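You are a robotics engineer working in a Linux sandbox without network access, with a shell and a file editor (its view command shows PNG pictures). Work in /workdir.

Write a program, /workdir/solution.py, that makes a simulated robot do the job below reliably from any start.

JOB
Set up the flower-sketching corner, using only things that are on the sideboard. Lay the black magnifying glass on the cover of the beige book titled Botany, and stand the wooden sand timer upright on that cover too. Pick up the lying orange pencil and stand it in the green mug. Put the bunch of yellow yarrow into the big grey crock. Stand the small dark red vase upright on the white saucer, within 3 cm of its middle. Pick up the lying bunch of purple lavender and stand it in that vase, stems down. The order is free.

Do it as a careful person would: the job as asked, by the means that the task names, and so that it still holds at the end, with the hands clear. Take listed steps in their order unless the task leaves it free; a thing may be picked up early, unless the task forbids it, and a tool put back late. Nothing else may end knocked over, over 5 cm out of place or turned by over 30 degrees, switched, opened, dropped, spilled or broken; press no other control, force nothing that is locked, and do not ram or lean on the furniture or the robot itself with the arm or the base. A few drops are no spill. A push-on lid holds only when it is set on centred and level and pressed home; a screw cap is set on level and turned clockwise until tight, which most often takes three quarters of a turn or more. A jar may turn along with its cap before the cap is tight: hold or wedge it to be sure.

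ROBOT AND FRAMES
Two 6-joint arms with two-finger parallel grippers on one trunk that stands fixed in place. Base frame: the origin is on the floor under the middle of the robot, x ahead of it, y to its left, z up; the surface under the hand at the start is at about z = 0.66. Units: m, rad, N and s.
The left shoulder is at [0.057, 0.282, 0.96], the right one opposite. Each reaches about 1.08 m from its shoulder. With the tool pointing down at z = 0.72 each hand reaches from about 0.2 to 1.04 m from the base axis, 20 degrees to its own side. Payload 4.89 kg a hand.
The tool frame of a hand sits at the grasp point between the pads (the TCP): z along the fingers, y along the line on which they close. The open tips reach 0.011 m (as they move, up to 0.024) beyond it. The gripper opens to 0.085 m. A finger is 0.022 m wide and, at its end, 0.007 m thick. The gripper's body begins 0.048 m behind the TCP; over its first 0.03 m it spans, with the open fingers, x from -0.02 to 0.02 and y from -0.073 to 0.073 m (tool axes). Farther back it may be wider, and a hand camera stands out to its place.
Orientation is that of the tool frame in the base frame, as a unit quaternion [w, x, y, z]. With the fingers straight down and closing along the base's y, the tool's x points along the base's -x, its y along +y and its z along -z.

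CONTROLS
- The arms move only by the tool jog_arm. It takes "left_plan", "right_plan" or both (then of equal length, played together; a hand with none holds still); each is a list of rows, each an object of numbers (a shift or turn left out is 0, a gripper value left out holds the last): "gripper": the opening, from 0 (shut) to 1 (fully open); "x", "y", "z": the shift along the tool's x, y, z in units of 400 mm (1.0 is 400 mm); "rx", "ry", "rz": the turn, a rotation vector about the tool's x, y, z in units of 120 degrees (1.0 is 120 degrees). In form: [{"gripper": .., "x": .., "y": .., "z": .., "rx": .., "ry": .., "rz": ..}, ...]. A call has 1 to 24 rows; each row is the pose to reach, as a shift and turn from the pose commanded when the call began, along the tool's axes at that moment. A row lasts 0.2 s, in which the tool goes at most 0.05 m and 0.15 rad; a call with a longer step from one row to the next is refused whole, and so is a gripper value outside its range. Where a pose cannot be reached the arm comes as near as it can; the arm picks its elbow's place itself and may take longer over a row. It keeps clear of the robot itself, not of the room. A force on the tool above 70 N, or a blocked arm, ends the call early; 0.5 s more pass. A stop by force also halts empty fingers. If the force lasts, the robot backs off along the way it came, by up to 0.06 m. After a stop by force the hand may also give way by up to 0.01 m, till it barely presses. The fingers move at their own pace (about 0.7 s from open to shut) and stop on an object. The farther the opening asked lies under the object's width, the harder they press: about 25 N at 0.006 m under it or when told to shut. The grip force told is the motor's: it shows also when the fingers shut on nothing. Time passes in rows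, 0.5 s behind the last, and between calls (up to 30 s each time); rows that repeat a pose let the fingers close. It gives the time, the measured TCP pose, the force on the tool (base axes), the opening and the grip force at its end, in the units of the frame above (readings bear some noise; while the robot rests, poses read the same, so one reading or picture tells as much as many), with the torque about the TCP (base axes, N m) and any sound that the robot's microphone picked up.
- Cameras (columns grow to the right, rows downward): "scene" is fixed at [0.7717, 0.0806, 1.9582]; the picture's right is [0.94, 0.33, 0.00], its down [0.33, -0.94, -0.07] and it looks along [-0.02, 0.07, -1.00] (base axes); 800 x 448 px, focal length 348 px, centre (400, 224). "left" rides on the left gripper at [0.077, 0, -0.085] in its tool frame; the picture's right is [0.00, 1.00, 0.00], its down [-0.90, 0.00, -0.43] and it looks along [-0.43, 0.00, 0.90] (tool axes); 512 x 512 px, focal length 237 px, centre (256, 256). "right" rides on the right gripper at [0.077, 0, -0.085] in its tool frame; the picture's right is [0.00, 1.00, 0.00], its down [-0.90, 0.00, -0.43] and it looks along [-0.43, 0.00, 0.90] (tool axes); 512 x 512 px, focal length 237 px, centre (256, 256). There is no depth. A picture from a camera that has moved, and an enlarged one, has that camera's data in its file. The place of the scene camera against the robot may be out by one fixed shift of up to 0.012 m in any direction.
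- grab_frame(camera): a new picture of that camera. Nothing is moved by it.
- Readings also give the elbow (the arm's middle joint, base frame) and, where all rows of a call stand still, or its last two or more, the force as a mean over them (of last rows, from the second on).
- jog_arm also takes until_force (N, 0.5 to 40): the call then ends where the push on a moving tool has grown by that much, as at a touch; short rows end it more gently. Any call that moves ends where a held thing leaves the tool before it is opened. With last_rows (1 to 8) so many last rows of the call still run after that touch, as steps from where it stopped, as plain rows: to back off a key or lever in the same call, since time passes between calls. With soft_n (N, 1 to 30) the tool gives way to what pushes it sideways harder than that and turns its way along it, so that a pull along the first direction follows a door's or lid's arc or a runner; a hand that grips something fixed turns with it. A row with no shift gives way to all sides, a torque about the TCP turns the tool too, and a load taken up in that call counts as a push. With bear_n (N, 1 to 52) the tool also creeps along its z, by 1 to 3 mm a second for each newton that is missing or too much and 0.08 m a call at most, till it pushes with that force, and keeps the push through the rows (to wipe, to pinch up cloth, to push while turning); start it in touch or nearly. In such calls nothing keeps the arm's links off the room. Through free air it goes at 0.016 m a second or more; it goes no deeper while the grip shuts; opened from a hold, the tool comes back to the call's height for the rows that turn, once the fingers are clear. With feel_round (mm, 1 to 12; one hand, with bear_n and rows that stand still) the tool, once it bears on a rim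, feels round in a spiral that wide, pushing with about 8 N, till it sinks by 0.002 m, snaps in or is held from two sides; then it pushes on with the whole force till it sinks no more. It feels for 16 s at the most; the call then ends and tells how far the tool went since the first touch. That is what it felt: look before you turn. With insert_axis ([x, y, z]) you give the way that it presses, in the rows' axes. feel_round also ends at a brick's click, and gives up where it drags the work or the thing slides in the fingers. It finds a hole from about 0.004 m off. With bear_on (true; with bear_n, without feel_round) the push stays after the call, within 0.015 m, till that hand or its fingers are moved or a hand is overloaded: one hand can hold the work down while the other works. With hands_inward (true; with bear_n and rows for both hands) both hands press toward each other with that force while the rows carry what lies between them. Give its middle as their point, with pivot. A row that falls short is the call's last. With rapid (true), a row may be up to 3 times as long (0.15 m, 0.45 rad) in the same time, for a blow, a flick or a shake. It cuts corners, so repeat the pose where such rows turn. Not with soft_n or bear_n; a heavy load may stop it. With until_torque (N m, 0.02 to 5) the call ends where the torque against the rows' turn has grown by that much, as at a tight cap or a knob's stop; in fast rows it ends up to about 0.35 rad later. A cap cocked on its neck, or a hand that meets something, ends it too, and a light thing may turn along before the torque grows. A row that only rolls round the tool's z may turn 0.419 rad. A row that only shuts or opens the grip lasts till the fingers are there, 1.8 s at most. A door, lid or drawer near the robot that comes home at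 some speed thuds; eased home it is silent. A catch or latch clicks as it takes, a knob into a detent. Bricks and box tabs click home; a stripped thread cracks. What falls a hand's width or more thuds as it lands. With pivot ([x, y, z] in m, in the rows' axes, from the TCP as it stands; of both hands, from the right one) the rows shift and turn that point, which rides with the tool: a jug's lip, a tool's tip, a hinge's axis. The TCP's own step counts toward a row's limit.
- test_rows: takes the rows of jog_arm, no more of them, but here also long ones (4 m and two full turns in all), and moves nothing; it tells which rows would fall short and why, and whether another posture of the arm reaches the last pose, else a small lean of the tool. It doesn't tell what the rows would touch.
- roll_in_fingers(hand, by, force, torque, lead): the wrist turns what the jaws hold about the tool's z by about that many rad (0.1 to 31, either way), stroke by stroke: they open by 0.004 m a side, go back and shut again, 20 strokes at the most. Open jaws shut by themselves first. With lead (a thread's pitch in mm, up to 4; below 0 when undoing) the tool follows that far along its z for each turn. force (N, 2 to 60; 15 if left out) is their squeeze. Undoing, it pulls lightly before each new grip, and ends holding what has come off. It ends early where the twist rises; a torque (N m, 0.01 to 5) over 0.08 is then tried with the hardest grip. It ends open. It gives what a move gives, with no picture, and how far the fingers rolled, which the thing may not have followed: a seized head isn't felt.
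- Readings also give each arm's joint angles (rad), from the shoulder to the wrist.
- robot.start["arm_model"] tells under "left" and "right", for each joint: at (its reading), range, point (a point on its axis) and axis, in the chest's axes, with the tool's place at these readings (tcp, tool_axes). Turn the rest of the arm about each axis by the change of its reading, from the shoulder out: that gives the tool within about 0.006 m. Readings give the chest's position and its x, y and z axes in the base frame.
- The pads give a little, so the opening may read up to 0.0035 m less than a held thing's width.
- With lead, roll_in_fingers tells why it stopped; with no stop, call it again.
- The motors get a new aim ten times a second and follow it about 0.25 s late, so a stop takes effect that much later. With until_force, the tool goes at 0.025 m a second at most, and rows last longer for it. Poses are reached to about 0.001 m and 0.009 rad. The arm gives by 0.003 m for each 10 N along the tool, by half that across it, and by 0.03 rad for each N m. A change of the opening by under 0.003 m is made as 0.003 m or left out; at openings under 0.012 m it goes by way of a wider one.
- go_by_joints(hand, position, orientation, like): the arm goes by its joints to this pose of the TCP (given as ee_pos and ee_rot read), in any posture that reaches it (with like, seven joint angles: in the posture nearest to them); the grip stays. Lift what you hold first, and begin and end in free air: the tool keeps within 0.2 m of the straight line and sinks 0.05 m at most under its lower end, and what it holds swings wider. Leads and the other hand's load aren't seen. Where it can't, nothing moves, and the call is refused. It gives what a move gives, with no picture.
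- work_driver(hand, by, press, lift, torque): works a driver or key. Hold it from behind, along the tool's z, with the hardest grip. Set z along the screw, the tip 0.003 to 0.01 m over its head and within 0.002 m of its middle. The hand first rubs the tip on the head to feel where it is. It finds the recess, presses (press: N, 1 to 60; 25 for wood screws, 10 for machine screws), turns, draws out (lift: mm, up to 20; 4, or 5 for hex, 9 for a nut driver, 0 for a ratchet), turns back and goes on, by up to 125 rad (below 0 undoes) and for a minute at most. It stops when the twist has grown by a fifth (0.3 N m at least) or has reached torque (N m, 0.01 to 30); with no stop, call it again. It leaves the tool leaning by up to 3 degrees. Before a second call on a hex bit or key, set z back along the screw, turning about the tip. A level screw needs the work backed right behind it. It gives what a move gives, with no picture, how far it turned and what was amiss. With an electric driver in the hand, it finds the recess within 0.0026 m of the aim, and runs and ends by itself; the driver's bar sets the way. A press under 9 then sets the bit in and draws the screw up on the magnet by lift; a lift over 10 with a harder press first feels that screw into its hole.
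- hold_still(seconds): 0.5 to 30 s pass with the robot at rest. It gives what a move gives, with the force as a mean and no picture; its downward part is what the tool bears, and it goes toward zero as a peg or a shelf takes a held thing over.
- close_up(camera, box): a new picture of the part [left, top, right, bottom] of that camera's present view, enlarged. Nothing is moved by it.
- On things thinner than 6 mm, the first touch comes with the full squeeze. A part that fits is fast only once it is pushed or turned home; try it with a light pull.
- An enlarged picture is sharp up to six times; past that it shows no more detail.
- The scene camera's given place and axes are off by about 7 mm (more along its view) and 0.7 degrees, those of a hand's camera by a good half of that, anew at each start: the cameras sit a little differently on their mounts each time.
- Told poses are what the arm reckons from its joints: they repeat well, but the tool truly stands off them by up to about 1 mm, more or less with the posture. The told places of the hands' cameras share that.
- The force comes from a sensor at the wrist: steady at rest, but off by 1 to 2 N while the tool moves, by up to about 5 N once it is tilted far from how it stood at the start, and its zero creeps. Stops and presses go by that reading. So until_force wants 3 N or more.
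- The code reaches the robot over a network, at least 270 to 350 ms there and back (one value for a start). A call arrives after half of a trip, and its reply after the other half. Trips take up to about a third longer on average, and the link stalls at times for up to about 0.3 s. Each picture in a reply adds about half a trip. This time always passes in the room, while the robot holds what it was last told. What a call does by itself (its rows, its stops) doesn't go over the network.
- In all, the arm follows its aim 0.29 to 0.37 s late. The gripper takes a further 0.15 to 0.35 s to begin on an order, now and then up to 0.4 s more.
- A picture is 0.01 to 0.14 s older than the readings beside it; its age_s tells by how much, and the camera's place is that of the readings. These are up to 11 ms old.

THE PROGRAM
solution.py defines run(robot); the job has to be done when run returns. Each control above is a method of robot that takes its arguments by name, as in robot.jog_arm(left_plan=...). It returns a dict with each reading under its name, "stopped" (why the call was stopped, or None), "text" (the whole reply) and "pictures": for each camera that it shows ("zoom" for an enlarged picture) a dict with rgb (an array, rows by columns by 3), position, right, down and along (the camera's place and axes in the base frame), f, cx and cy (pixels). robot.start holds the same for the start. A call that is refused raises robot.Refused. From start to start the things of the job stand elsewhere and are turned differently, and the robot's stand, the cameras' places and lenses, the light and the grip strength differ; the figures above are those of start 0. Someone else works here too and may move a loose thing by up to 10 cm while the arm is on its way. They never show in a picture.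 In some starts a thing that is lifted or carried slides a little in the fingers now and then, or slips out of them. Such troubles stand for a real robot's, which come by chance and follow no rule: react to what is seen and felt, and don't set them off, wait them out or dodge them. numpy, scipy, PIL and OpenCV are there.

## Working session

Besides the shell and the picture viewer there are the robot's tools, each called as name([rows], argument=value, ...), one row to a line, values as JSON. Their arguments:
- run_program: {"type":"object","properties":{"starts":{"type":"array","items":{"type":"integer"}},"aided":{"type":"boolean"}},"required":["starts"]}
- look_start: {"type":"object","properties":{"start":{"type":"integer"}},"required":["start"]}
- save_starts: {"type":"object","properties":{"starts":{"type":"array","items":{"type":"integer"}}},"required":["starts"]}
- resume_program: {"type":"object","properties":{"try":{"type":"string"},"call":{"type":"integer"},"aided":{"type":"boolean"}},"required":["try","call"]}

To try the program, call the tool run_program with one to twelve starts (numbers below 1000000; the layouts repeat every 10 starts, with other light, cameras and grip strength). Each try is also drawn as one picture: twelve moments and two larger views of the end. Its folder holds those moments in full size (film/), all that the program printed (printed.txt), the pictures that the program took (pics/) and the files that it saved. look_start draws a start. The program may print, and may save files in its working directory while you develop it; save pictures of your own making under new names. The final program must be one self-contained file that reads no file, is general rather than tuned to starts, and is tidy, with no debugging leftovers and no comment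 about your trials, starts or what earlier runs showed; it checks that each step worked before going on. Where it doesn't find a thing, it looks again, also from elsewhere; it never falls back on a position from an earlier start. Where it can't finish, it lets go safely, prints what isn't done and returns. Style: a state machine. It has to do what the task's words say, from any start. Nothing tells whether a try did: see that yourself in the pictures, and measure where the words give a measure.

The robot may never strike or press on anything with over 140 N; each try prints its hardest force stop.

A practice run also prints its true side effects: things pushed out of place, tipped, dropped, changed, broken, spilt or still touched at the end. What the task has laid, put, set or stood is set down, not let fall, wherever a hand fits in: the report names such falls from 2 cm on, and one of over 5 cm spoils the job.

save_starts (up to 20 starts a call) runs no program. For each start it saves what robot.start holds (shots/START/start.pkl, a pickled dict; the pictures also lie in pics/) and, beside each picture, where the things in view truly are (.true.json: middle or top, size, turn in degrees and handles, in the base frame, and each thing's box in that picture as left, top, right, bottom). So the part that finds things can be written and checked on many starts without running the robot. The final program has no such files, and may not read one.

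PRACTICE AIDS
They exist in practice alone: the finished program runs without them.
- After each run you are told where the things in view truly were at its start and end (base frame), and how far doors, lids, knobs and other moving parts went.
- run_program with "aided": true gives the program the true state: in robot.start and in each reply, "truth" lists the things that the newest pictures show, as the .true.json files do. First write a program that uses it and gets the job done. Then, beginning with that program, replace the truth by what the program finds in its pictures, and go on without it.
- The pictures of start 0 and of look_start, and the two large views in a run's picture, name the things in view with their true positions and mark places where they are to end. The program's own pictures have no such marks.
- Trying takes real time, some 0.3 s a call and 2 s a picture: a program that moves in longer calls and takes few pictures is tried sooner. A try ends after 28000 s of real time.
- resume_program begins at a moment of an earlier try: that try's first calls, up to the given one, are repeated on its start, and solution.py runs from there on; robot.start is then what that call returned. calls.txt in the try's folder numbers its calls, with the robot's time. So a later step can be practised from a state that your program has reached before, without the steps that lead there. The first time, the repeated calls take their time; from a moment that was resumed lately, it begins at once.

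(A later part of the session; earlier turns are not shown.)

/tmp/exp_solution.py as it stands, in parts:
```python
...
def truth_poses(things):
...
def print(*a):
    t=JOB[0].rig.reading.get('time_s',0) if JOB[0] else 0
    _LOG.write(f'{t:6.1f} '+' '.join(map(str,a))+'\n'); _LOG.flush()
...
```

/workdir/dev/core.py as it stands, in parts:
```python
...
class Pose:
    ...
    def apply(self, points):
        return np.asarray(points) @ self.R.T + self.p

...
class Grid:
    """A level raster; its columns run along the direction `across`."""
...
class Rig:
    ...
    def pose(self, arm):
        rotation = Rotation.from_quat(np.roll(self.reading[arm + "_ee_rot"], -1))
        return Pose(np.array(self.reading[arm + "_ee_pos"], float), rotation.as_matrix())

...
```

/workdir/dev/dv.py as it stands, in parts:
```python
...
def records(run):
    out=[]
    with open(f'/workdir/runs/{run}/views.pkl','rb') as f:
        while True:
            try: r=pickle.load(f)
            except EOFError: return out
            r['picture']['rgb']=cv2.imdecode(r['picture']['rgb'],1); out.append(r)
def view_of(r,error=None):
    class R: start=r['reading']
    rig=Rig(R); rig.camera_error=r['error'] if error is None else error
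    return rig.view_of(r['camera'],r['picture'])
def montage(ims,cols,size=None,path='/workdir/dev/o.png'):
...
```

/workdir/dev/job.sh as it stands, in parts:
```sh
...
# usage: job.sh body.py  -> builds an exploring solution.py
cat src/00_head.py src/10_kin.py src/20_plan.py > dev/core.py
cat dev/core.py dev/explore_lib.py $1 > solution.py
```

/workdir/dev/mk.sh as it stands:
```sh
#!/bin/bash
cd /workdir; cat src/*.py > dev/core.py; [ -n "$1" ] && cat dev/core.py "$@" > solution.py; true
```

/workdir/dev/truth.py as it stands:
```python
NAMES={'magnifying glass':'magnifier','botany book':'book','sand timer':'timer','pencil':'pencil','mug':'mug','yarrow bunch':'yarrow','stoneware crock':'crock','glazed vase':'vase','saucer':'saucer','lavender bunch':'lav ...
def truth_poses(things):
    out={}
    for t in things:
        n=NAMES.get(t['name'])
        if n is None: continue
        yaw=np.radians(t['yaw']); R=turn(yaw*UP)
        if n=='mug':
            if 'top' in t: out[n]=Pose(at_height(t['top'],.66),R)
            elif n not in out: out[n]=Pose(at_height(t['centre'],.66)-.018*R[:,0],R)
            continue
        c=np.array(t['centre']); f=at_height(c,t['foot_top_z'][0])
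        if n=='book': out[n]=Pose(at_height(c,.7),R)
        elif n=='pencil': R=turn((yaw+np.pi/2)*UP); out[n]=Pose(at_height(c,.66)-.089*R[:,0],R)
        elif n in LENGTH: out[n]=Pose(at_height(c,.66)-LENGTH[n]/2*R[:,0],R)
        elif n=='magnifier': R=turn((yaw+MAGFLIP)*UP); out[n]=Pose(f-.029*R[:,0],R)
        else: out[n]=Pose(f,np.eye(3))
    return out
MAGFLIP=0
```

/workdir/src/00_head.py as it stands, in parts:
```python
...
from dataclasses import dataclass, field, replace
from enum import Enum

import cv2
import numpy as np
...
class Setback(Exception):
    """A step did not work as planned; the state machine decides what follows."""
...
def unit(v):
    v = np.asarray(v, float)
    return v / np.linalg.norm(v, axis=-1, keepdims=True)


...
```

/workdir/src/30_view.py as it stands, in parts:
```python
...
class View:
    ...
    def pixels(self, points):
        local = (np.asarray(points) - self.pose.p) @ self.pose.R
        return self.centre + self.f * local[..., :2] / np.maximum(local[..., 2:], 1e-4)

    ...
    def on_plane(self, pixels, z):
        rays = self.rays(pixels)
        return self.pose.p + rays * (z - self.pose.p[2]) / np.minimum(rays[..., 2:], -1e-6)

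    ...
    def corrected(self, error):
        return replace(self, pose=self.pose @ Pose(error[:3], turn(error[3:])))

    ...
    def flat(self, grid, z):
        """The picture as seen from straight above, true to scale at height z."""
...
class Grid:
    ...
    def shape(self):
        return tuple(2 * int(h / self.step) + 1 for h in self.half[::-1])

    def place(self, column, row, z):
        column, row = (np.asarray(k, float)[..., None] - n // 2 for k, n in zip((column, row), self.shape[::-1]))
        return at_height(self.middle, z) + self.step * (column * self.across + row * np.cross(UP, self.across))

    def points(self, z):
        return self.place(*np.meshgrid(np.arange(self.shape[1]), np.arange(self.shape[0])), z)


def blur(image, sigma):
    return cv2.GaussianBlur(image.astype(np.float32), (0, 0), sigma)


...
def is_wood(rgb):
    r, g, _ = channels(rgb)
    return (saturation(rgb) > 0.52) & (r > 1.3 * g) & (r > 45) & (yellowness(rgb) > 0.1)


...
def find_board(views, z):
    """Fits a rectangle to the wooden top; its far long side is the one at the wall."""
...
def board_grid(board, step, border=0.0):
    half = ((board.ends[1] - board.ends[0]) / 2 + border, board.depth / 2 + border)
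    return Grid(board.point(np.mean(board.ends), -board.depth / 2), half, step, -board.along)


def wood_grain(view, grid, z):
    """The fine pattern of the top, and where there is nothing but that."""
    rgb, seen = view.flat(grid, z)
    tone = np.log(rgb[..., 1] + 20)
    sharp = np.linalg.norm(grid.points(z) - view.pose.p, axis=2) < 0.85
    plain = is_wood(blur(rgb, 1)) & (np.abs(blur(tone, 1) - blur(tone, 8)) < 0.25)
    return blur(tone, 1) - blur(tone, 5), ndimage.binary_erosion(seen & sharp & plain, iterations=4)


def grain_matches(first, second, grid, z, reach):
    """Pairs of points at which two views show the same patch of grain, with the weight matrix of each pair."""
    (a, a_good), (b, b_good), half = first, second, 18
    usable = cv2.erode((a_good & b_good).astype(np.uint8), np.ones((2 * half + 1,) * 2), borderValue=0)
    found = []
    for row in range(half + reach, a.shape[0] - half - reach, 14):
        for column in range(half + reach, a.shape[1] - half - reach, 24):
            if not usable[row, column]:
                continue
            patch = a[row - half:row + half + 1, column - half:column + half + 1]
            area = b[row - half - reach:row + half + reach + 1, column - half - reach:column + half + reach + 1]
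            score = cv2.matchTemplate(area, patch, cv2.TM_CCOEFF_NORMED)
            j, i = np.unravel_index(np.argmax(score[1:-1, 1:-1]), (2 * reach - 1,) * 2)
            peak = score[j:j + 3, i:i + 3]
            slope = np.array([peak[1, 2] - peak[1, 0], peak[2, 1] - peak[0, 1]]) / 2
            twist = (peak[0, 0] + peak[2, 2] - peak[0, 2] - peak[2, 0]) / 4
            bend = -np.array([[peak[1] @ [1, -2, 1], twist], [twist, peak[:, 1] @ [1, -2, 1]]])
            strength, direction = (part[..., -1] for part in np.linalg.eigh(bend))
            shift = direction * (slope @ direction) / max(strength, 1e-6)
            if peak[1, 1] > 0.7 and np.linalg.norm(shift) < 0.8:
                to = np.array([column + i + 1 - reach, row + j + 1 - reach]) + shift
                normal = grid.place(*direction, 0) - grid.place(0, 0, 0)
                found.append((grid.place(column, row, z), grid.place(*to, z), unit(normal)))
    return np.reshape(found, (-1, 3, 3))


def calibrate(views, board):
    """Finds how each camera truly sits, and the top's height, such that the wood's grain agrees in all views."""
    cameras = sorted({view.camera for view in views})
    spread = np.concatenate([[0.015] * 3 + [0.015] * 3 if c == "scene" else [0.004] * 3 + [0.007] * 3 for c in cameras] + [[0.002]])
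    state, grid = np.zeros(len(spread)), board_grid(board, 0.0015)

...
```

View /workdir/start0/pics/000_scene.png

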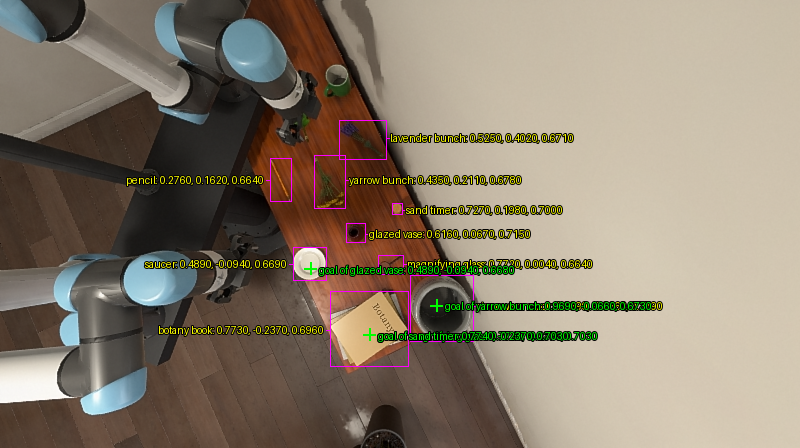

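```bash
cd /workdir; cat > /tmp/a.py <<'E'
exec(open('/workdir/dev/dv.py').read())
R=records('013_start22')
for i,r in enumerate(R): print(i,r['camera'],r['state'],r['name'],r['arm'],r['picture']['rgb'].shape,round(r['picture']['f']),np.round(r['picture']['position'],2))
montage([r['picture']['rgb'] for r in R[:14]],4,(480,400))
for k,t in R[13]['truth'].items(): print(k,{a:b for a,b in t.items() if a not in('name','box')})
E
python /tmp/a.py
```

```text
0 scene survey None None (448, 800, 3) 437 [0.69 0.04 1.87]
1 left survey None None (512, 512, 3) 237 [0.44 0.2  1.2 ]
2 right survey None None (512, 512, 3) 237 [ 0.42 -0.25  1.28]
3 left survey None None (512, 512, 3) 237 [0.33 0.25 1.08]
4 left survey None None (512, 512, 3) 237 [0.41 0.27 1.08]
5 left survey None None (512, 512, 3) 237 [0.47 0.13 1.07]
6 right survey None None (512, 512, 3) 237 [ 0.72 -0.15  1.08]
7 right survey None None (512, 512, 3) 237 [0.63 0.05 1.08]
8 right survey None None (512, 512, 3) 237 [0.52 0.08 1.08]
9 scene survey None None (448, 800, 3) 437 [0.69 0.04 1.87]
10 scene survey None None (448, 800, 3) 1012 [0.69 0.04 1.87]
11 scene survey None None (448, 800, 3) 1003 [0.69 0.04 1.87]
12 scene survey None None (448, 800, 3) 992 [0.69 0.04 1.87]
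13 scene survey None None (448, 800, 3) 983 [0.69 0.04 1.87]
14 right approach magnifier right (512, 512, 3) 237 [ 0.55 -0.15  0.88]
15 scene approach magnifier right (448, 800, 3) 437 [0.69 0.04 1.87]
16 scene approach magnifier right (448, 800, 3) 2608 [0.69 0.04 1.87]
17 right grasp magnifier right (512, 512, 3) 237 [ 0.55 -0.15  0.82]
18 right align magnifier right (512, 512, 3) 237 [ 0.72 -0.33  0.86]
19 scene align magnifier right (448, 800, 3) 437 [0.69 0.04 1.87]
20 scene align magnifier right (448, 800, 3) 2607 [0.69 0.04 1.87]
21 right check magnifier right (512, 512, 3) 237 [ 0.72 -0.33  0.88]
22 scene check magnifier right (448, 800, 3) 437 [0.69 0.04 1.87]
23 scene check magnifier right (448, 800, 3) 2607 [0.69 0.04 1.87]
24 right approach timer right (512, 512, 3) 237 [0.62 0.08 0.89]
25 scene approach timer right (448, 800, 3) 437 [0.69 0.04 1.87]
26 scene approach timer right (448, 800, 3) 2626 [0.69 0.04 1.87]
27 right grasp timer right (512, 512, 3) 237 [0.64 0.09 0.84]
28 right align timer right (512, 512, 3) 237 [ 0.73 -0.24  0.88]
29 scene align timer right (448, 800, 3) 437 [0.69 0.04 1.87]
30 scene align timer right (448, 800, 3) 2607 [0.69 0.04 1.87]
31 right check timer right (512, 512, 3) 237 [ 0.71 -0.23  0.89]
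32 scene check timer right (448, 800, 3) 437 [0.69 0.04 1.87]
33 scene check timer right (448, 800, 3) 2607 [0.69 0.04 1.87]
34 left approach yarrow left (512, 512, 3) 237 [0.4  0.26 0.89]
35 scene approach yarrow left (448, 800, 3) 437 [0.69 0.04 1.87]
36 scene approach yarrow left (448, 800, 3) 2608 [0.69 0.04 1.87]
37 left grasp yarrow left (512, 512, 3) 237 [0.39 0.26 0.84]
38 right approach yarrow right (512, 512, 3) 237 [0.44 0.08 1.19]
39 scene approach yarrow right (448, 800, 3) 437 [0.69 0.04 1.87]
40 scene approach yarrow right (448, 800, 3) 2607 [0.69 0.04 1.87]
41 right grasp yarrow right (512, 512, 3) 237 [0.41 0.09 1.14]
42 left align yarrow right (512, 512, 3) 237 [0.73 0.14 1.14]
43 left align yarrow right (512, 512, 3) 1409 [0.73 0.14 1.14]
44 left align yarrow right (512, 512, 3) 237 [ 0.77 -0.08  1.11]
45 left align yarrow right (512, 512, 3) 1188 [ 0.77 -0.08  1.11]
46 right align yarrow right (512, 512, 3) 237 [ 0.94 -0.07  1.24]
47 scene align yarrow right (448, 800, 3) 437 [0.69 0.04 1.87]
48 scene align yarrow right (448, 800, 3) 2608 [0.69 0.04 1.87]
49 right check yarrow right (512, 512, 3) 237 [ 0.97 -0.06  1.18]
50 scene check yarrow right (448, 800, 3) 437 [0.69 0.04 1.87]
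51 scene check yarrow right (448, 800, 3) 2608 [0.69 0.04 1.87]
52 right approach vase right (512, 512, 3) 237 [0.74 0.09 0.96]
53 scene approach vase right (448, 800, 3) 437 [0.69 0.04 1.87]
54 scene approach vase right (448, 800, 3) 2608 [0.69 0.04 1.87]
55 right grasp vase right (512, 512, 3) 237 [0.74 0.09 0.91]
56 right align vase right (512, 512, 3) 237 [0.58 0.06 0.9 ]
57 scene align vase right (448, 800, 3) 437 [0.69 0.04 1.87]
58 scene align vase right (448, 800, 3) 2607 [0.69 0.04 1.87]
59 right check vase right (512, 512, 3) 237 [0.58 0.06 0.93]
60 scene check vase right (448, 800, 3) 437 [0.69 0.04 1.87]
61 scene check vase right (448, 800, 3) 2607 [0.69 0.04 1.87]
62 right approach lavender right (512, 512, 3) 237 [0.59 0.22 0.9 ]
63 scene approach lavender right (448, 800, 3) 437 [0.69 0.04 1.87]
64 scene approach lavender right (448, 800, 3) 2608 [0.69 0.04 1.87]
65 right grasp lavender right (512, 512, 3) 237 [0.58 0.23 0.84]
66 left align lavender right (512, 512, 3) 237 [ 0.18 -0.07  1.01]
67 left align lavender right (512, 512, 3) 1426 [ 0.18 -0.07  1.01]
68 left align lavender right (512, 512, 3) 237 [0.22 0.26 1.15]
69 left align lavender right (512, 512, 3) 1426 [0.22 0.26 1.15]
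70 right align lavender right (512, 512, 3) 237 [0.51 0.11 0.88]
71 scene align lavender right (448, 800, 3) 437 [0.69 0.04 1.87]
72 scene align lavender right (448, 800, 3) 2608 [0.69 0.04 1.87]
73 right check lavender right (512, 512, 3) 237 [0.5  0.17 0.78]
74 scene check lavender right (448, 800, 3) 437 [0.69 0.04 1.87]
75 scene check lavender right (448, 800, 3) 2607 [0.69 0.04 1.87]
76 left approach pencil left (512, 512, 3) 237 [0.34 0.1  0.89]
77 scene approach pencil left (448, 800, 3) 437 [0.69 0.04 1.87]
78 scene approach pencil left (448, 800, 3) 2626 [0.69 0.04 1.87]
79 left grasp pencil left (512, 512, 3) 237 [0.33 0.11 0.84]
80 left recover pencil left (512, 512, 3) 237 [0.5  0.31 0.83]
81 right approach pencil right (512, 512, 3) 237 [0.71 0.27 0.89]
82 scene approach pencil right (448, 800, 3) 437 [0.69 0.04 1.87]
83 scene approach pencil right (448, 800, 3) 2608 [0.69 0.04 1.87]
84 right grasp pencil right (512, 512, 3) 237 [0.72 0.27 0.84]
85 right recover pencil right (512, 512, 3) 237 [0.55 0.29 0.79]
86 scene review pencil right (448, 800, 3) 437 [0.69 0.04 1.87]
87 scene review pencil right (448, 800, 3) 1105 [0.69 0.04 1.87]
88 scene review pencil right (448, 800, 3) 1092 [0.69 0.04 1.87]
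89 scene review pencil right (448, 800, 3) 1081 [0.69 0.04 1.87]
90 scene review pencil right (448, 800, 3) 1068 [0.69 0.04 1.87]
magnifying glass {'centre': [0.609, -0.114, 0.664], 'size': [0.104, 0.046, 0.008], 'yaw': 29.0, 'tilt': 0, 'foot_top_z': [0.66, 0.668]}
botany book {'centre': [0.809, -0.272, 0.696], 'size': [0.171, 0.22, 0.008], 'yaw': -36.0, 'tilt': 0, 'foot_top_z': [0.692, 0.7]}
sand timer {'centre': [0.742, 0.152, 0.7], 'size': [0.034, 0.034, 0.081], 'yaw': -59.0, 'tilt': 0, 'foot_top_z': [0.66, 0.741]}
pencil {'centre': [0.312, 0.127, 0.664], 'size': [0.008, 0.007, 0.178], 'yaw': 45.0, 'tilt': 90, 'foot_top_z': [0.66, 0.667]}
mug/top {'top': [0.604, 0.356, 0.667], 'size': [0.051, 0.051], 'yaw': 152.0}
yarrow bunch {'centre': [0.471, 0.176, 0.678], 'size': [0.21, 0.118, 0.038], 'yaw': -49.0, 'tilt': 1, 'foot_top_z': [0.656, 0.699]}
stoneware crock {'centre': [0.989, -0.078, 0.779], 'size': [0.192, 0.192, 0.238], 'yaw': 47.0, 'tilt': 0, 'foot_top_z': [0.66, 0.898]}
glazed vase {'centre': [0.7, 0.021, 0.715], 'size': [0.068, 0.068, 0.111], 'yaw': 92.0, 'tilt': 0, 'foot_top_z': [0.66, 0.771]}
saucer {'centre': [0.545, -0.01, 0.669], 'size': [0.12, 0.12, 0.018], 'yaw': -45.0, 'tilt': 0, 'foot_top_z': [0.66, 0.678]}
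lavender bunch {'centre': [0.582, 0.224, 0.671], 'size': [0.207, 0.053, 0.027], 'yaw': -45.0, 'tilt': 2, 'foot_top_z': [0.655, 0.688]}
red vase/top {'top': [0.7, 0.021, 0.665], 'size': [0.029, 0.029], 'yaw': 92.0}
mint bunch {'centre': [0.3, 0.376, 0.67], 'size': [0.206, 0.106, 0.026], 'yaw': 127.0, 'tilt': 3, 'foot_top_z': [0.651, 0.688]}
mug {'centre': [0.588, 0.365, 0.707], 'size': [0.116, 0.078, 0.095], 'yaw': 152.0, 'tilt': 0, 'foot_top_z': [0.66, 0.755], 'handles': [[0.541, 0.39, 0.715]]}
tea plant book {'centre': [0.809, -0.272, 0.687], 'size': [0.171, 0.23, 0.009], 'yaw': -45.0, 'tilt': 0, 'foot_top_z': [0.683, 0.692]}
field notebook {'centre': [0.809, -0.272, 0.677], 'size': [0.171, 0.235, 0.011], 'yaw': -44.0, 'tilt': 0, 'foot_top_z': [0.672, 0.683]}
wild herb book {'centre': [0.809, -0.272, 0.666], 'size': [0.171, 0.25, 0.012], 'yaw': -53.0, 'tilt': 0, 'foot_top_z': [0.66, 0.672]}
```

View /workdir/dev/o.png

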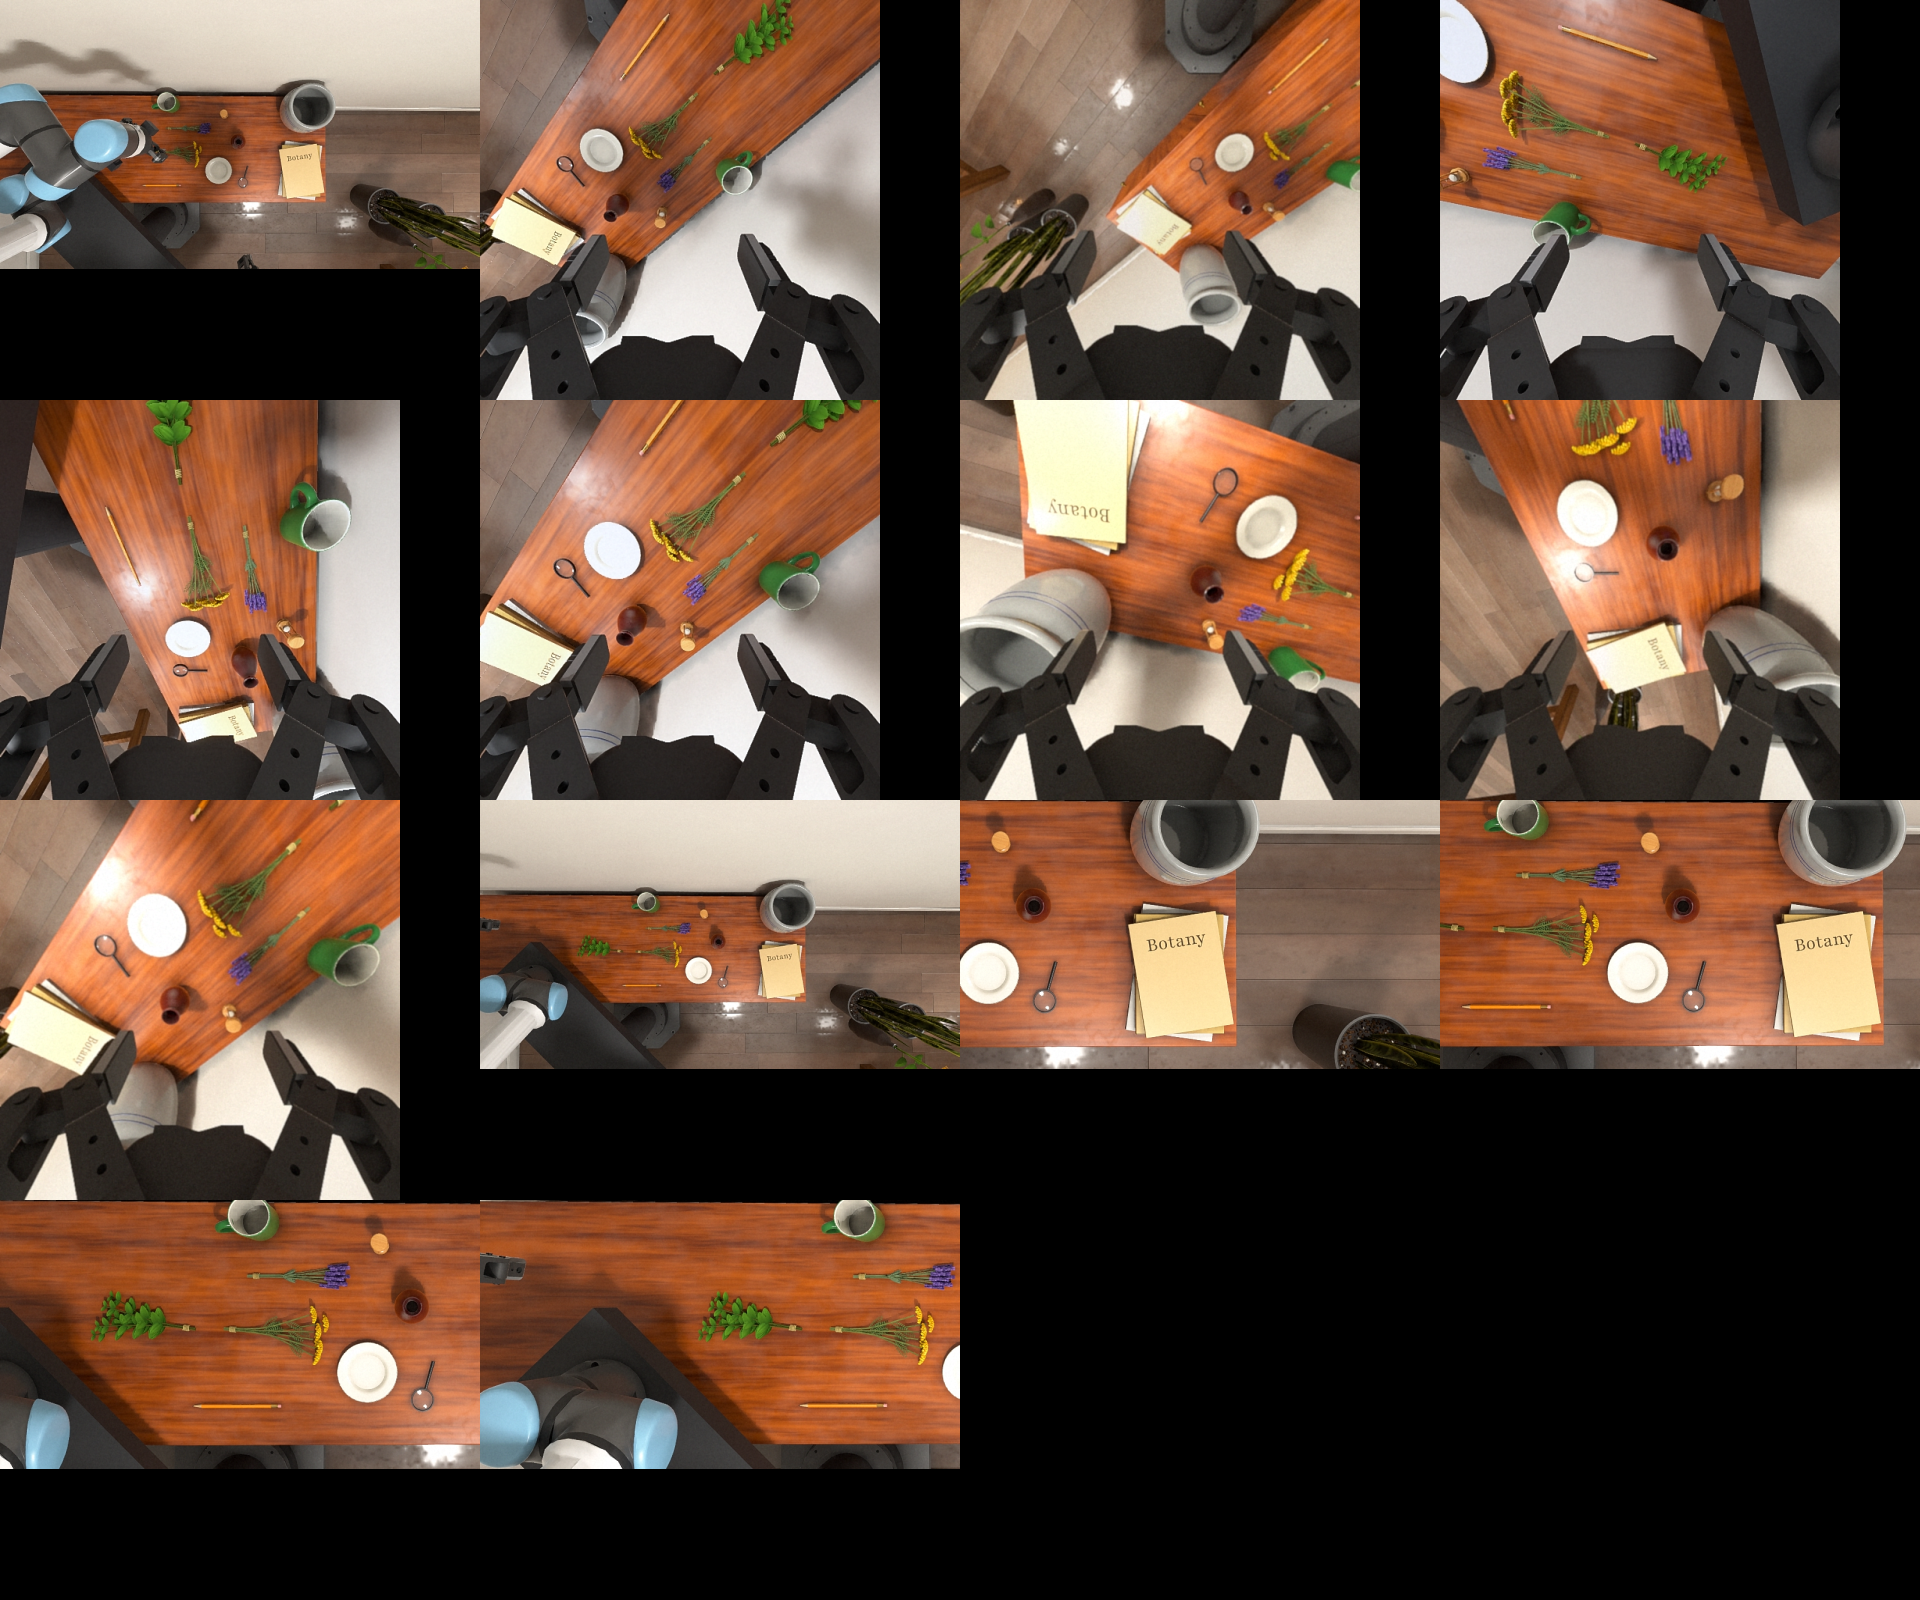

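```bash
cd /workdir; python - <<'E'
import re
s=open('src/30_view.py').read()
i=s.index('def wood_grain')
s=s[:i]+'''def wood_grain(view, grid, z):
    """The fine pattern of the top; zero where the view shows anything else or is too coarse."""
    rgb, seen = view.flat(grid, z)
    tone = np.log(rgb[..., 1] + 20)
    sharp = (grid.points(z) - view.pose.p) @ view.pose.R[:, 2] < 0.0032 * view.f
    plain = is_wood(blur(rgb, 1)) & (np.abs(blur(tone, 1) - blur(tone, 8)) < 0.25)
    return (blur(tone, 1) - blur(tone, 5)) * ndimage.binary_erosion(seen & sharp & plain, iterations=4)


def grain_matches(a, b, grid, z, reach):
    """Points at which two views show the same patch of grain, each pair with two directions weighted by how sure it is."""
    (high, wide), found = (16, 36), []
    shared = cv2.blur(((a != 0) & (b != 0)).astype(np.float32), (2 * wide + 1, 2 * high + 1))
    b = np.pad(b, reach)
    for row in range(high, a.shape[0] - high, 20):
        for column in range(wide, a.shape[1] - wide, 36):
            if shared[row, column] < 0.8:
                continue
            patch = a[row - high:row + high + 1, column - wide:column + wide + 1]
            area = b[row - high:row + high + 2 * reach + 1, column - wide:column + wide + 2 * reach + 1]
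            score = cv2.matchTemplate(area, patch, cv2.TM_CCOEFF_NORMED)
            j, i = np.unravel_index(np.argmax(score[1:-1, 1:-1]), (2 * reach - 1,) * 2)
            peak = score[j:j + 3, i:i + 3]
            slope = np.array([peak[1, 2] - peak[1, 0], peak[2, 1] - peak[0, 1]]) / 2
            twist = (peak[0, 0] + peak[2, 2] - peak[0, 2] - peak[2, 0]) / 4
            bend = -np.array([[peak[1] @ [1, -2, 1], twist], [twist, peak[:, 1] @ [1, -2, 1]]])
            strengths, directions = np.linalg.eigh(bend)
            if peak[1, 1] < 0.7 or strengths[0] < 1e-4:
                continue
            to = np.array([column + i + 1 - reach, row + j + 1 - reach]) + np.clip(np.linalg.solve(bend, slope), -1, 1)
            ways = unit(grid.place(*directions, 0) - grid.place(0, 0, 0)) * np.sqrt(strengths / strengths[1])[:, None]
            found.append((grid.place(column, row, z), grid.place(*to, z), *ways))
    return np.reshape(found, (-1, 4, 3))


def calibrate(views, board):
    """Finds how each camera truly sits, such that the wood's grain agrees in all views."""
    cameras = sorted({view.camera for view in views})
    spread = np.concatenate([[0.012] * 3 + [0.012] * 3 if c == "scene" else [0.004] * 3 + [0.007] * 3 for c in cameras])
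    state, grid, z = np.zeros(len(spread)), board_grid(board, 0.0015), board.z

    def placed(x):
        return [view.corrected(x[6 * cameras.index(view.camera):][:6]) for view in views]

    def misfit(x):
        now = placed(x)
        apart = np.concatenate([np.einsum("nk,nwk->nw", now[i].on_plane(a, z) - now[j].on_plane(b, z), ways)
                                for i, j, a, b, ways in pairs]).ravel() / (0.00025 * reach)
        return np.concatenate([apart / (1 + apart ** 2) ** 0.375, x / spread])

    for reach in (26, 10, 4, 3):
        now, pairs = placed(state), []
        grains = [wood_grain(view, grid, z) for view in now]
        for i, j in combinations(range(len(views)), 2):
            found = [] if views[i].camera == views[j].camera == "scene" else grain_matches(grains[i], grains[j], grid, z, reach)
            if len(found):
                pairs.append((i, j, now[i].pixels(found[:, 0]), now[j].pixels(found[:, 1]), found[:, 2:]))
        if not pairs:
            raise Setback("the cameras' views do not overlap")
        state = least_squares(misfit, state, x_scale=spread, max_nfev=20).x
    return dict(zip(cameras, state.reshape(-1, 6)))
'''
open('src/30_view.py','w').write(s)
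s=open('src/00_head.py').read().replace('from enum import Enum\n','from enum import Enum\nfrom itertools import combinations\n')
open('src/00_head.py','w').write(s)
E
bash dev/mk.sh
cat > dev/c1.py <<'E'
exec(open('/workdir/dev/dv.py').read())
import os
os.makedirs('/tmp/cal',exist_ok=True)
for k in sys.argv[1:]:
    R=records(k); S=[r for r in R if r['state']=='survey']
    V=[view_of(r,{}) for r in S]
    t0=time.time(); b=find_board(V,.66); t1=time.time()
    err=calibrate(V,b); t2=time.time()
    print(k,len(V),f'board {t1-t0:.1f}s cal {t2-t1:.1f}s','ends',np.round(b.ends,2),'depth',b.depth)
    for c,e in err.items(): print('   ',c,(e[:3]*1000).round(1),np.degrees(e[3:]).round(2))
    pickle.dump(err,open(f'/tmp/cal/{k}.pkl','wb'))
E
python dev/c1.py 013_start2{0,1,2,3,4} > /tmp/c1a.txt & python dev/c1.py 013_start2{5,6,7,8,9} > /tmp/c1b.txt; wait; cat /tmp/c1a.txt /tmp/c1b.txt; python -c "
import pickle,numpy as np
for k,(e,z) in pickle.load(open('/tmp/cal.pkl','rb')).items(): print(k,round(z,4),*[(c,(e[c][:3]*1000).round(1).tolist(),np.degrees(e[c][3:]).round(2).tolist()) for c in ('left','right')])"
```

```text
013_start20 14 board 1.3s cal 16.1s ends [-0.74  0.65] depth 0.488
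    left [0.3 3.  2.1] [ 0.06  0.62 -0.14]
    right [ 4.2 -2.8  5.9] [ 0.35 -0.03 -0.32]
    scene [11.   3.9 -9.4] [-0.06 -0.46 -0.23]
013_start21 14 board 1.3s cal 10.0s ends [-0.72  0.61] depth 0.488
    left [-7.3  1.1 -0.6] [-0.09 -0.27  0.11]
    right [-3.  -3.1  0.4] [-0.07 -0.05  0.12]
    scene [-0.9  7.6 -4.1] [ 0.26 -0.45  0.69]
013_start22 14 board 1.5s cal 12.8s ends [-0.89  0.59] depth 0.488
    left [ 3.2 -1.6 -0.5] [-0.08  0.25  0.2 ]
    right [ 0.5  1.9 -3.6] [ 0.24 -0.15 -0.03]
    scene [ 0.7  8.9 -0.4] [ 0.26 -0.44 -0.13]
013_start23 14 board 1.3s cal 16.8s ends [-0.8   0.56] depth 0.488
    left [-2.9  0.5 -3.3] [ 0.33  0.03 -0.56]
    right [-1.1 -5.4  9.2] [-0.06  0.25 -0.37]
    scene [-8.9  0.2 -1.4] [ 0.19 -0.24 -0.34]
013_start24 14 board 1.3s cal 10.0s ends [-0.66  0.65] depth 0.496
    left [-0.4 -2.7  2.9] [-0.08 -0.38 -0.  ]
    right [-3.7 -4.6 -3.2] [-0.44 -0.51  0.39]
    scene [4.4 2.6 9. ] [0.55 0.42 0.18]
013_start25 14 board 1.3s cal 12.1s ends [-0.36  0.94] depth 0.496
    left [-3.8 -2.3  0.9] [-0.02 -0.01 -0.23]
    right [-3.6  0.6  2.4] [0.25 0.21 0.33]
    scene [ 1.6 -4.1  3.3] [ 0.3  -0.27 -0.44]
013_start26 14 board 1.3s cal 11.5s ends [-0.68  0.62] depth 0.496
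    left [-1.1  0.5  1.4] [-0.25  0.09  0.11]
    right [-0.5  1.2 12.7] [-0.28 -0.13  0.65]
    scene [ 6.3 -0.6 -2.9] [-0.64  0.71  0.57]
013_start27 14 board 1.3s cal 14.8s ends [-0.85  0.55] depth 0.504
    left [ 0.8 -3.9 -8. ] [-0.05 -0.14  0.35]
    right [-1.5  3.1 -6.7] [-0.79  0.58 -0.04]
    scene [0.4 4.4 1.8] [-0.43 -0.33  0.3 ]
013_start28 14 board 1.3s cal 13.5s ends [-0.78  0.64] depth 0.488
    left [-2.6  1.3 -3.4] [0.14 0.11 0.32]
    right [-0.7 -2.1 15. ] [ 0.21 -0.05  0.22]
    scene [-1.1  1.4 -3.6] [-0.47  0.53  0.09]
013_start29 14 board 1.3s cal 12.1s ends [-0.75  0.6 ] depth 0.496
    left [-2.7  0.8 -5.1] [ 0.09 -0.02  0.47]
    right [-0.6 -0.4 -6.2] [-0.22  0.09  0.22]
    scene [-3.3  8.3 -4.8] [ 0.68 -0.74 -0.22]
013_start20 0.6612 ('left', [0.3, 3.8, 1.2], [0.12, 0.62, -0.14]) ('right', [4.2, -2.3, 5.1], [0.35, -0.03, -0.32])
013_start21 0.6603 ('left', [-7.5, 1.2, -0.9], [-0.08, -0.25, 0.12]) ('right', [-3.0, -3.1, 0.0], [-0.09, -0.06, 0.12])
013_start22 0.6594 ('left', [3.2, -1.8, 0.2], [-0.06, 0.25, 0.19]) ('right', [0.6, 1.6, -2.7], [0.23, -0.14, -0.04])
013_start23 0.6609 ('left', [-2.9, 0.7, -5.2], [0.25, 0.03, -0.56]) ('right', [-1.1, -3.8, 7.3], [0.05, 0.25, -0.39])
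013_start24 0.6605 ('left', [-0.5, -2.5, 2.3], [-0.08, -0.37, 0.0]) ('right', [-3.9, -4.3, -3.6], [-0.42, -0.5, 0.4])
013_start25 0.6605 ('left', [-3.7, -1.9, 0.2], [-0.02, -0.03, -0.24]) ('right', [-3.4, 1.0, 1.6], [0.25, 0.18, 0.32])
013_start26 0.6619 ('left', [-1.4, 1.4, -0.5], [-0.23, 0.11, 0.12]) ('right', [-0.5, 2.2, 10.7], [-0.27, -0.14, 0.64])
013_start27 0.6575 ('left', [0.7, -4.7, -6.7], [-0.07, -0.11, 0.34]) ('right', [-1.3, 2.8, -5.4], [-0.75, 0.57, -0.07])
013_start28 0.6617 ('left', [-2.6, 2.2, -4.9], [0.15, 0.12, 0.31]) ('right', [-0.2, -1.6, 13.4], [0.15, -0.11, 0.2])
013_start29 0.6581 ('left', [-2.9, -0.3, -4.7], [0.01, 0.01, 0.47]) ('right', [-0.6, 0.1, -5.8], [-0.11, 0.08, 0.2])
```

```bash
cd /workdir; cat > dev/ds.py <<'E'
exec(open('/workdir/dev/dv.py').read())
import os
def dataset(run):
    R=records(run); p=f'/tmp/cal/{run}.pkl'
    err=pickle.load(open(p,'rb')) if os.path.exists(p) else R[-1]['error']
    for r in R: r['err']=err
    return R
def V(r):
    if 'view' not in r: r['view']=view_of(r,r['err'])
    return r['view']
def T(r): return truth_poses(r['truth'].values())
E
cat > /tmp/a.py <<'E'
exec(open('/workdir/dev/ds.py').read())
H={'vase':.111,'timer':.081,'magnifier':.005,'pencil':.004,'lavender':.012,'yarrow':.015}
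ims=[]
for k in range(20,30):
    R=dataset(f'013_start{k}')
    for name in sys.argv[1:]:
        rs=[r for r in R if r['name']==name and r['state'] in('approach','grasp') and not r['holding'] and (r['camera']!='scene' or r['picture']['f']>700)][:3]
        for r in (rs+[None]*3)[:3]:
            if r is None: ims.append(np.zeros((10,10,3))); continue
            P=T(r)[name]; g=Grid(P.p,(.07,.07),.0007,P.R[:,0])
            rgb,seen=V(r).flat(g,.66+H[name]); rgb[~seen]=rgb[~seen]*.5+[0,0,100]; ims.append(rgb)
montage(ims,12,(160,160))
E
python /tmp/a.py vase timer
```

```text
(no output)
```

View /workdir/dev/o.png

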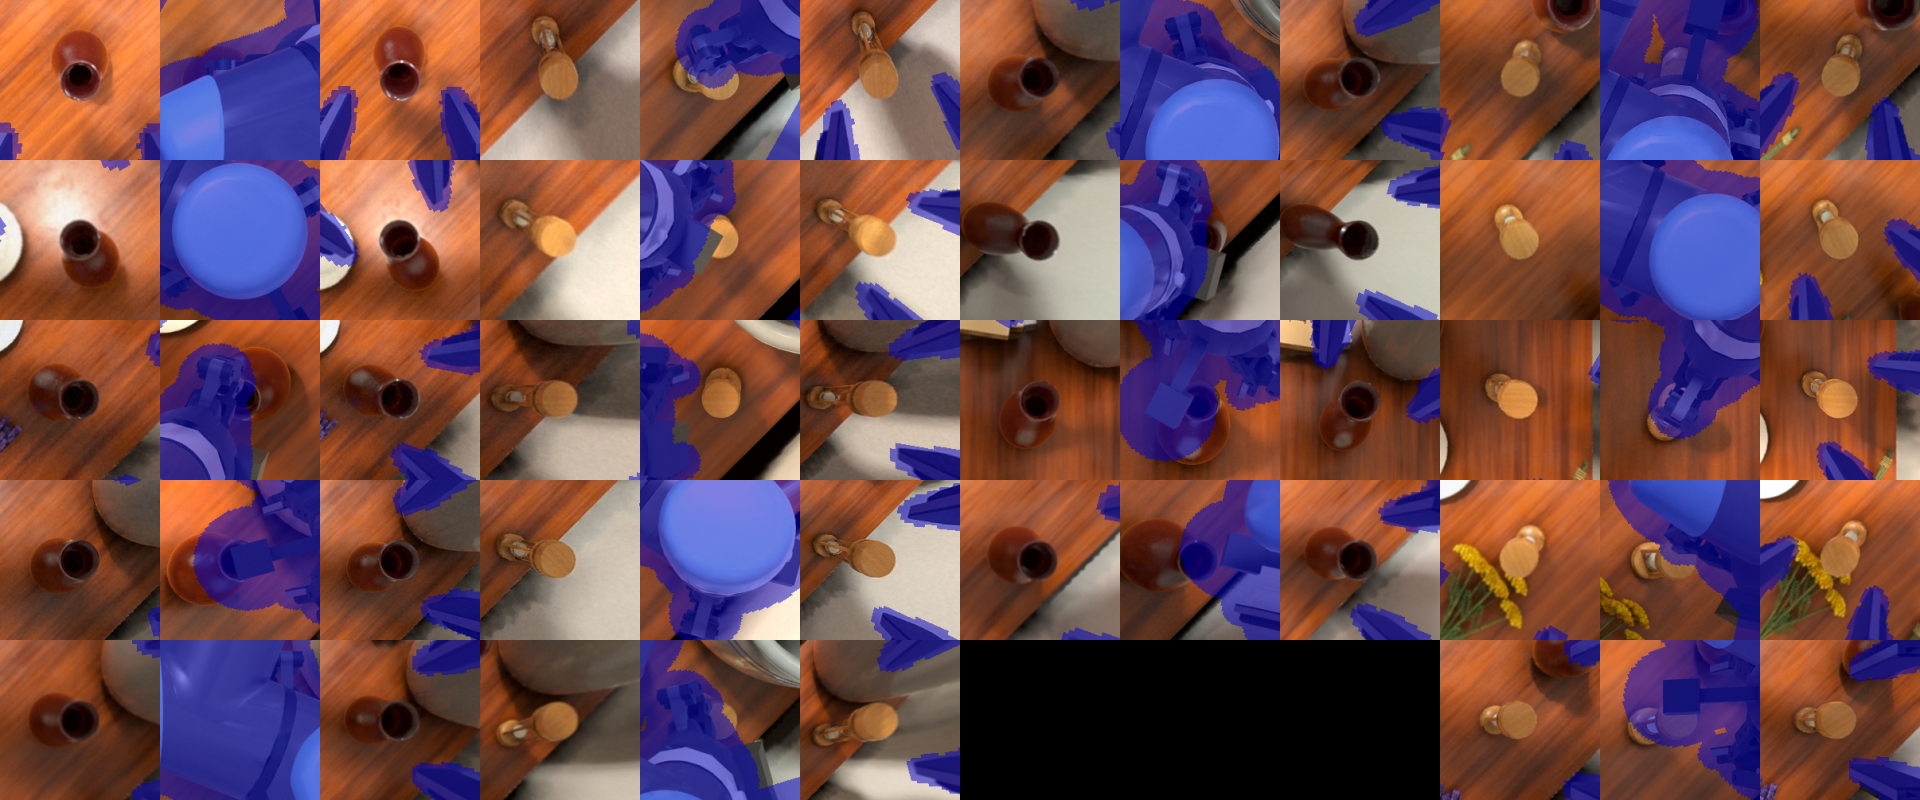

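```bash
cd /workdir; cat > /tmp/a.py <<'E'
exec(open('/workdir/dev/ds.py').read())
H={'vase':.111,'timer':.081,'magnifier':.005,'pencil':.004,'lavender':.012,'yarrow':.015}
ims=[]
for k in range(20,30):
    R=dataset(f'013_start{k}')
    for name in ('magnifier','pencil','lavender','yarrow'):
        rs=[r for r in R if r['name']==name and r['state'] in('approach',) and not r['holding'] and r['camera']!='scene'][:1]
        r=(rs+[None])[0]
        if r is None: ims.append(np.zeros((10,10,3))); continue
        P=T(r)[name]; g=Grid(P.apply([.1 if name!='magnifier' else .03,0,0]),(.12,.065),.0005,P.R[:,0])
        rgb,seen=V(r).flat(g,.66+H[name]); rgb[~seen]=rgb[~seen]*.5+[0,0,100]; ims.append(rgb)
montage(ims,4,(400,190))
E
python /tmp/a.py
```

```text
(no output)
```

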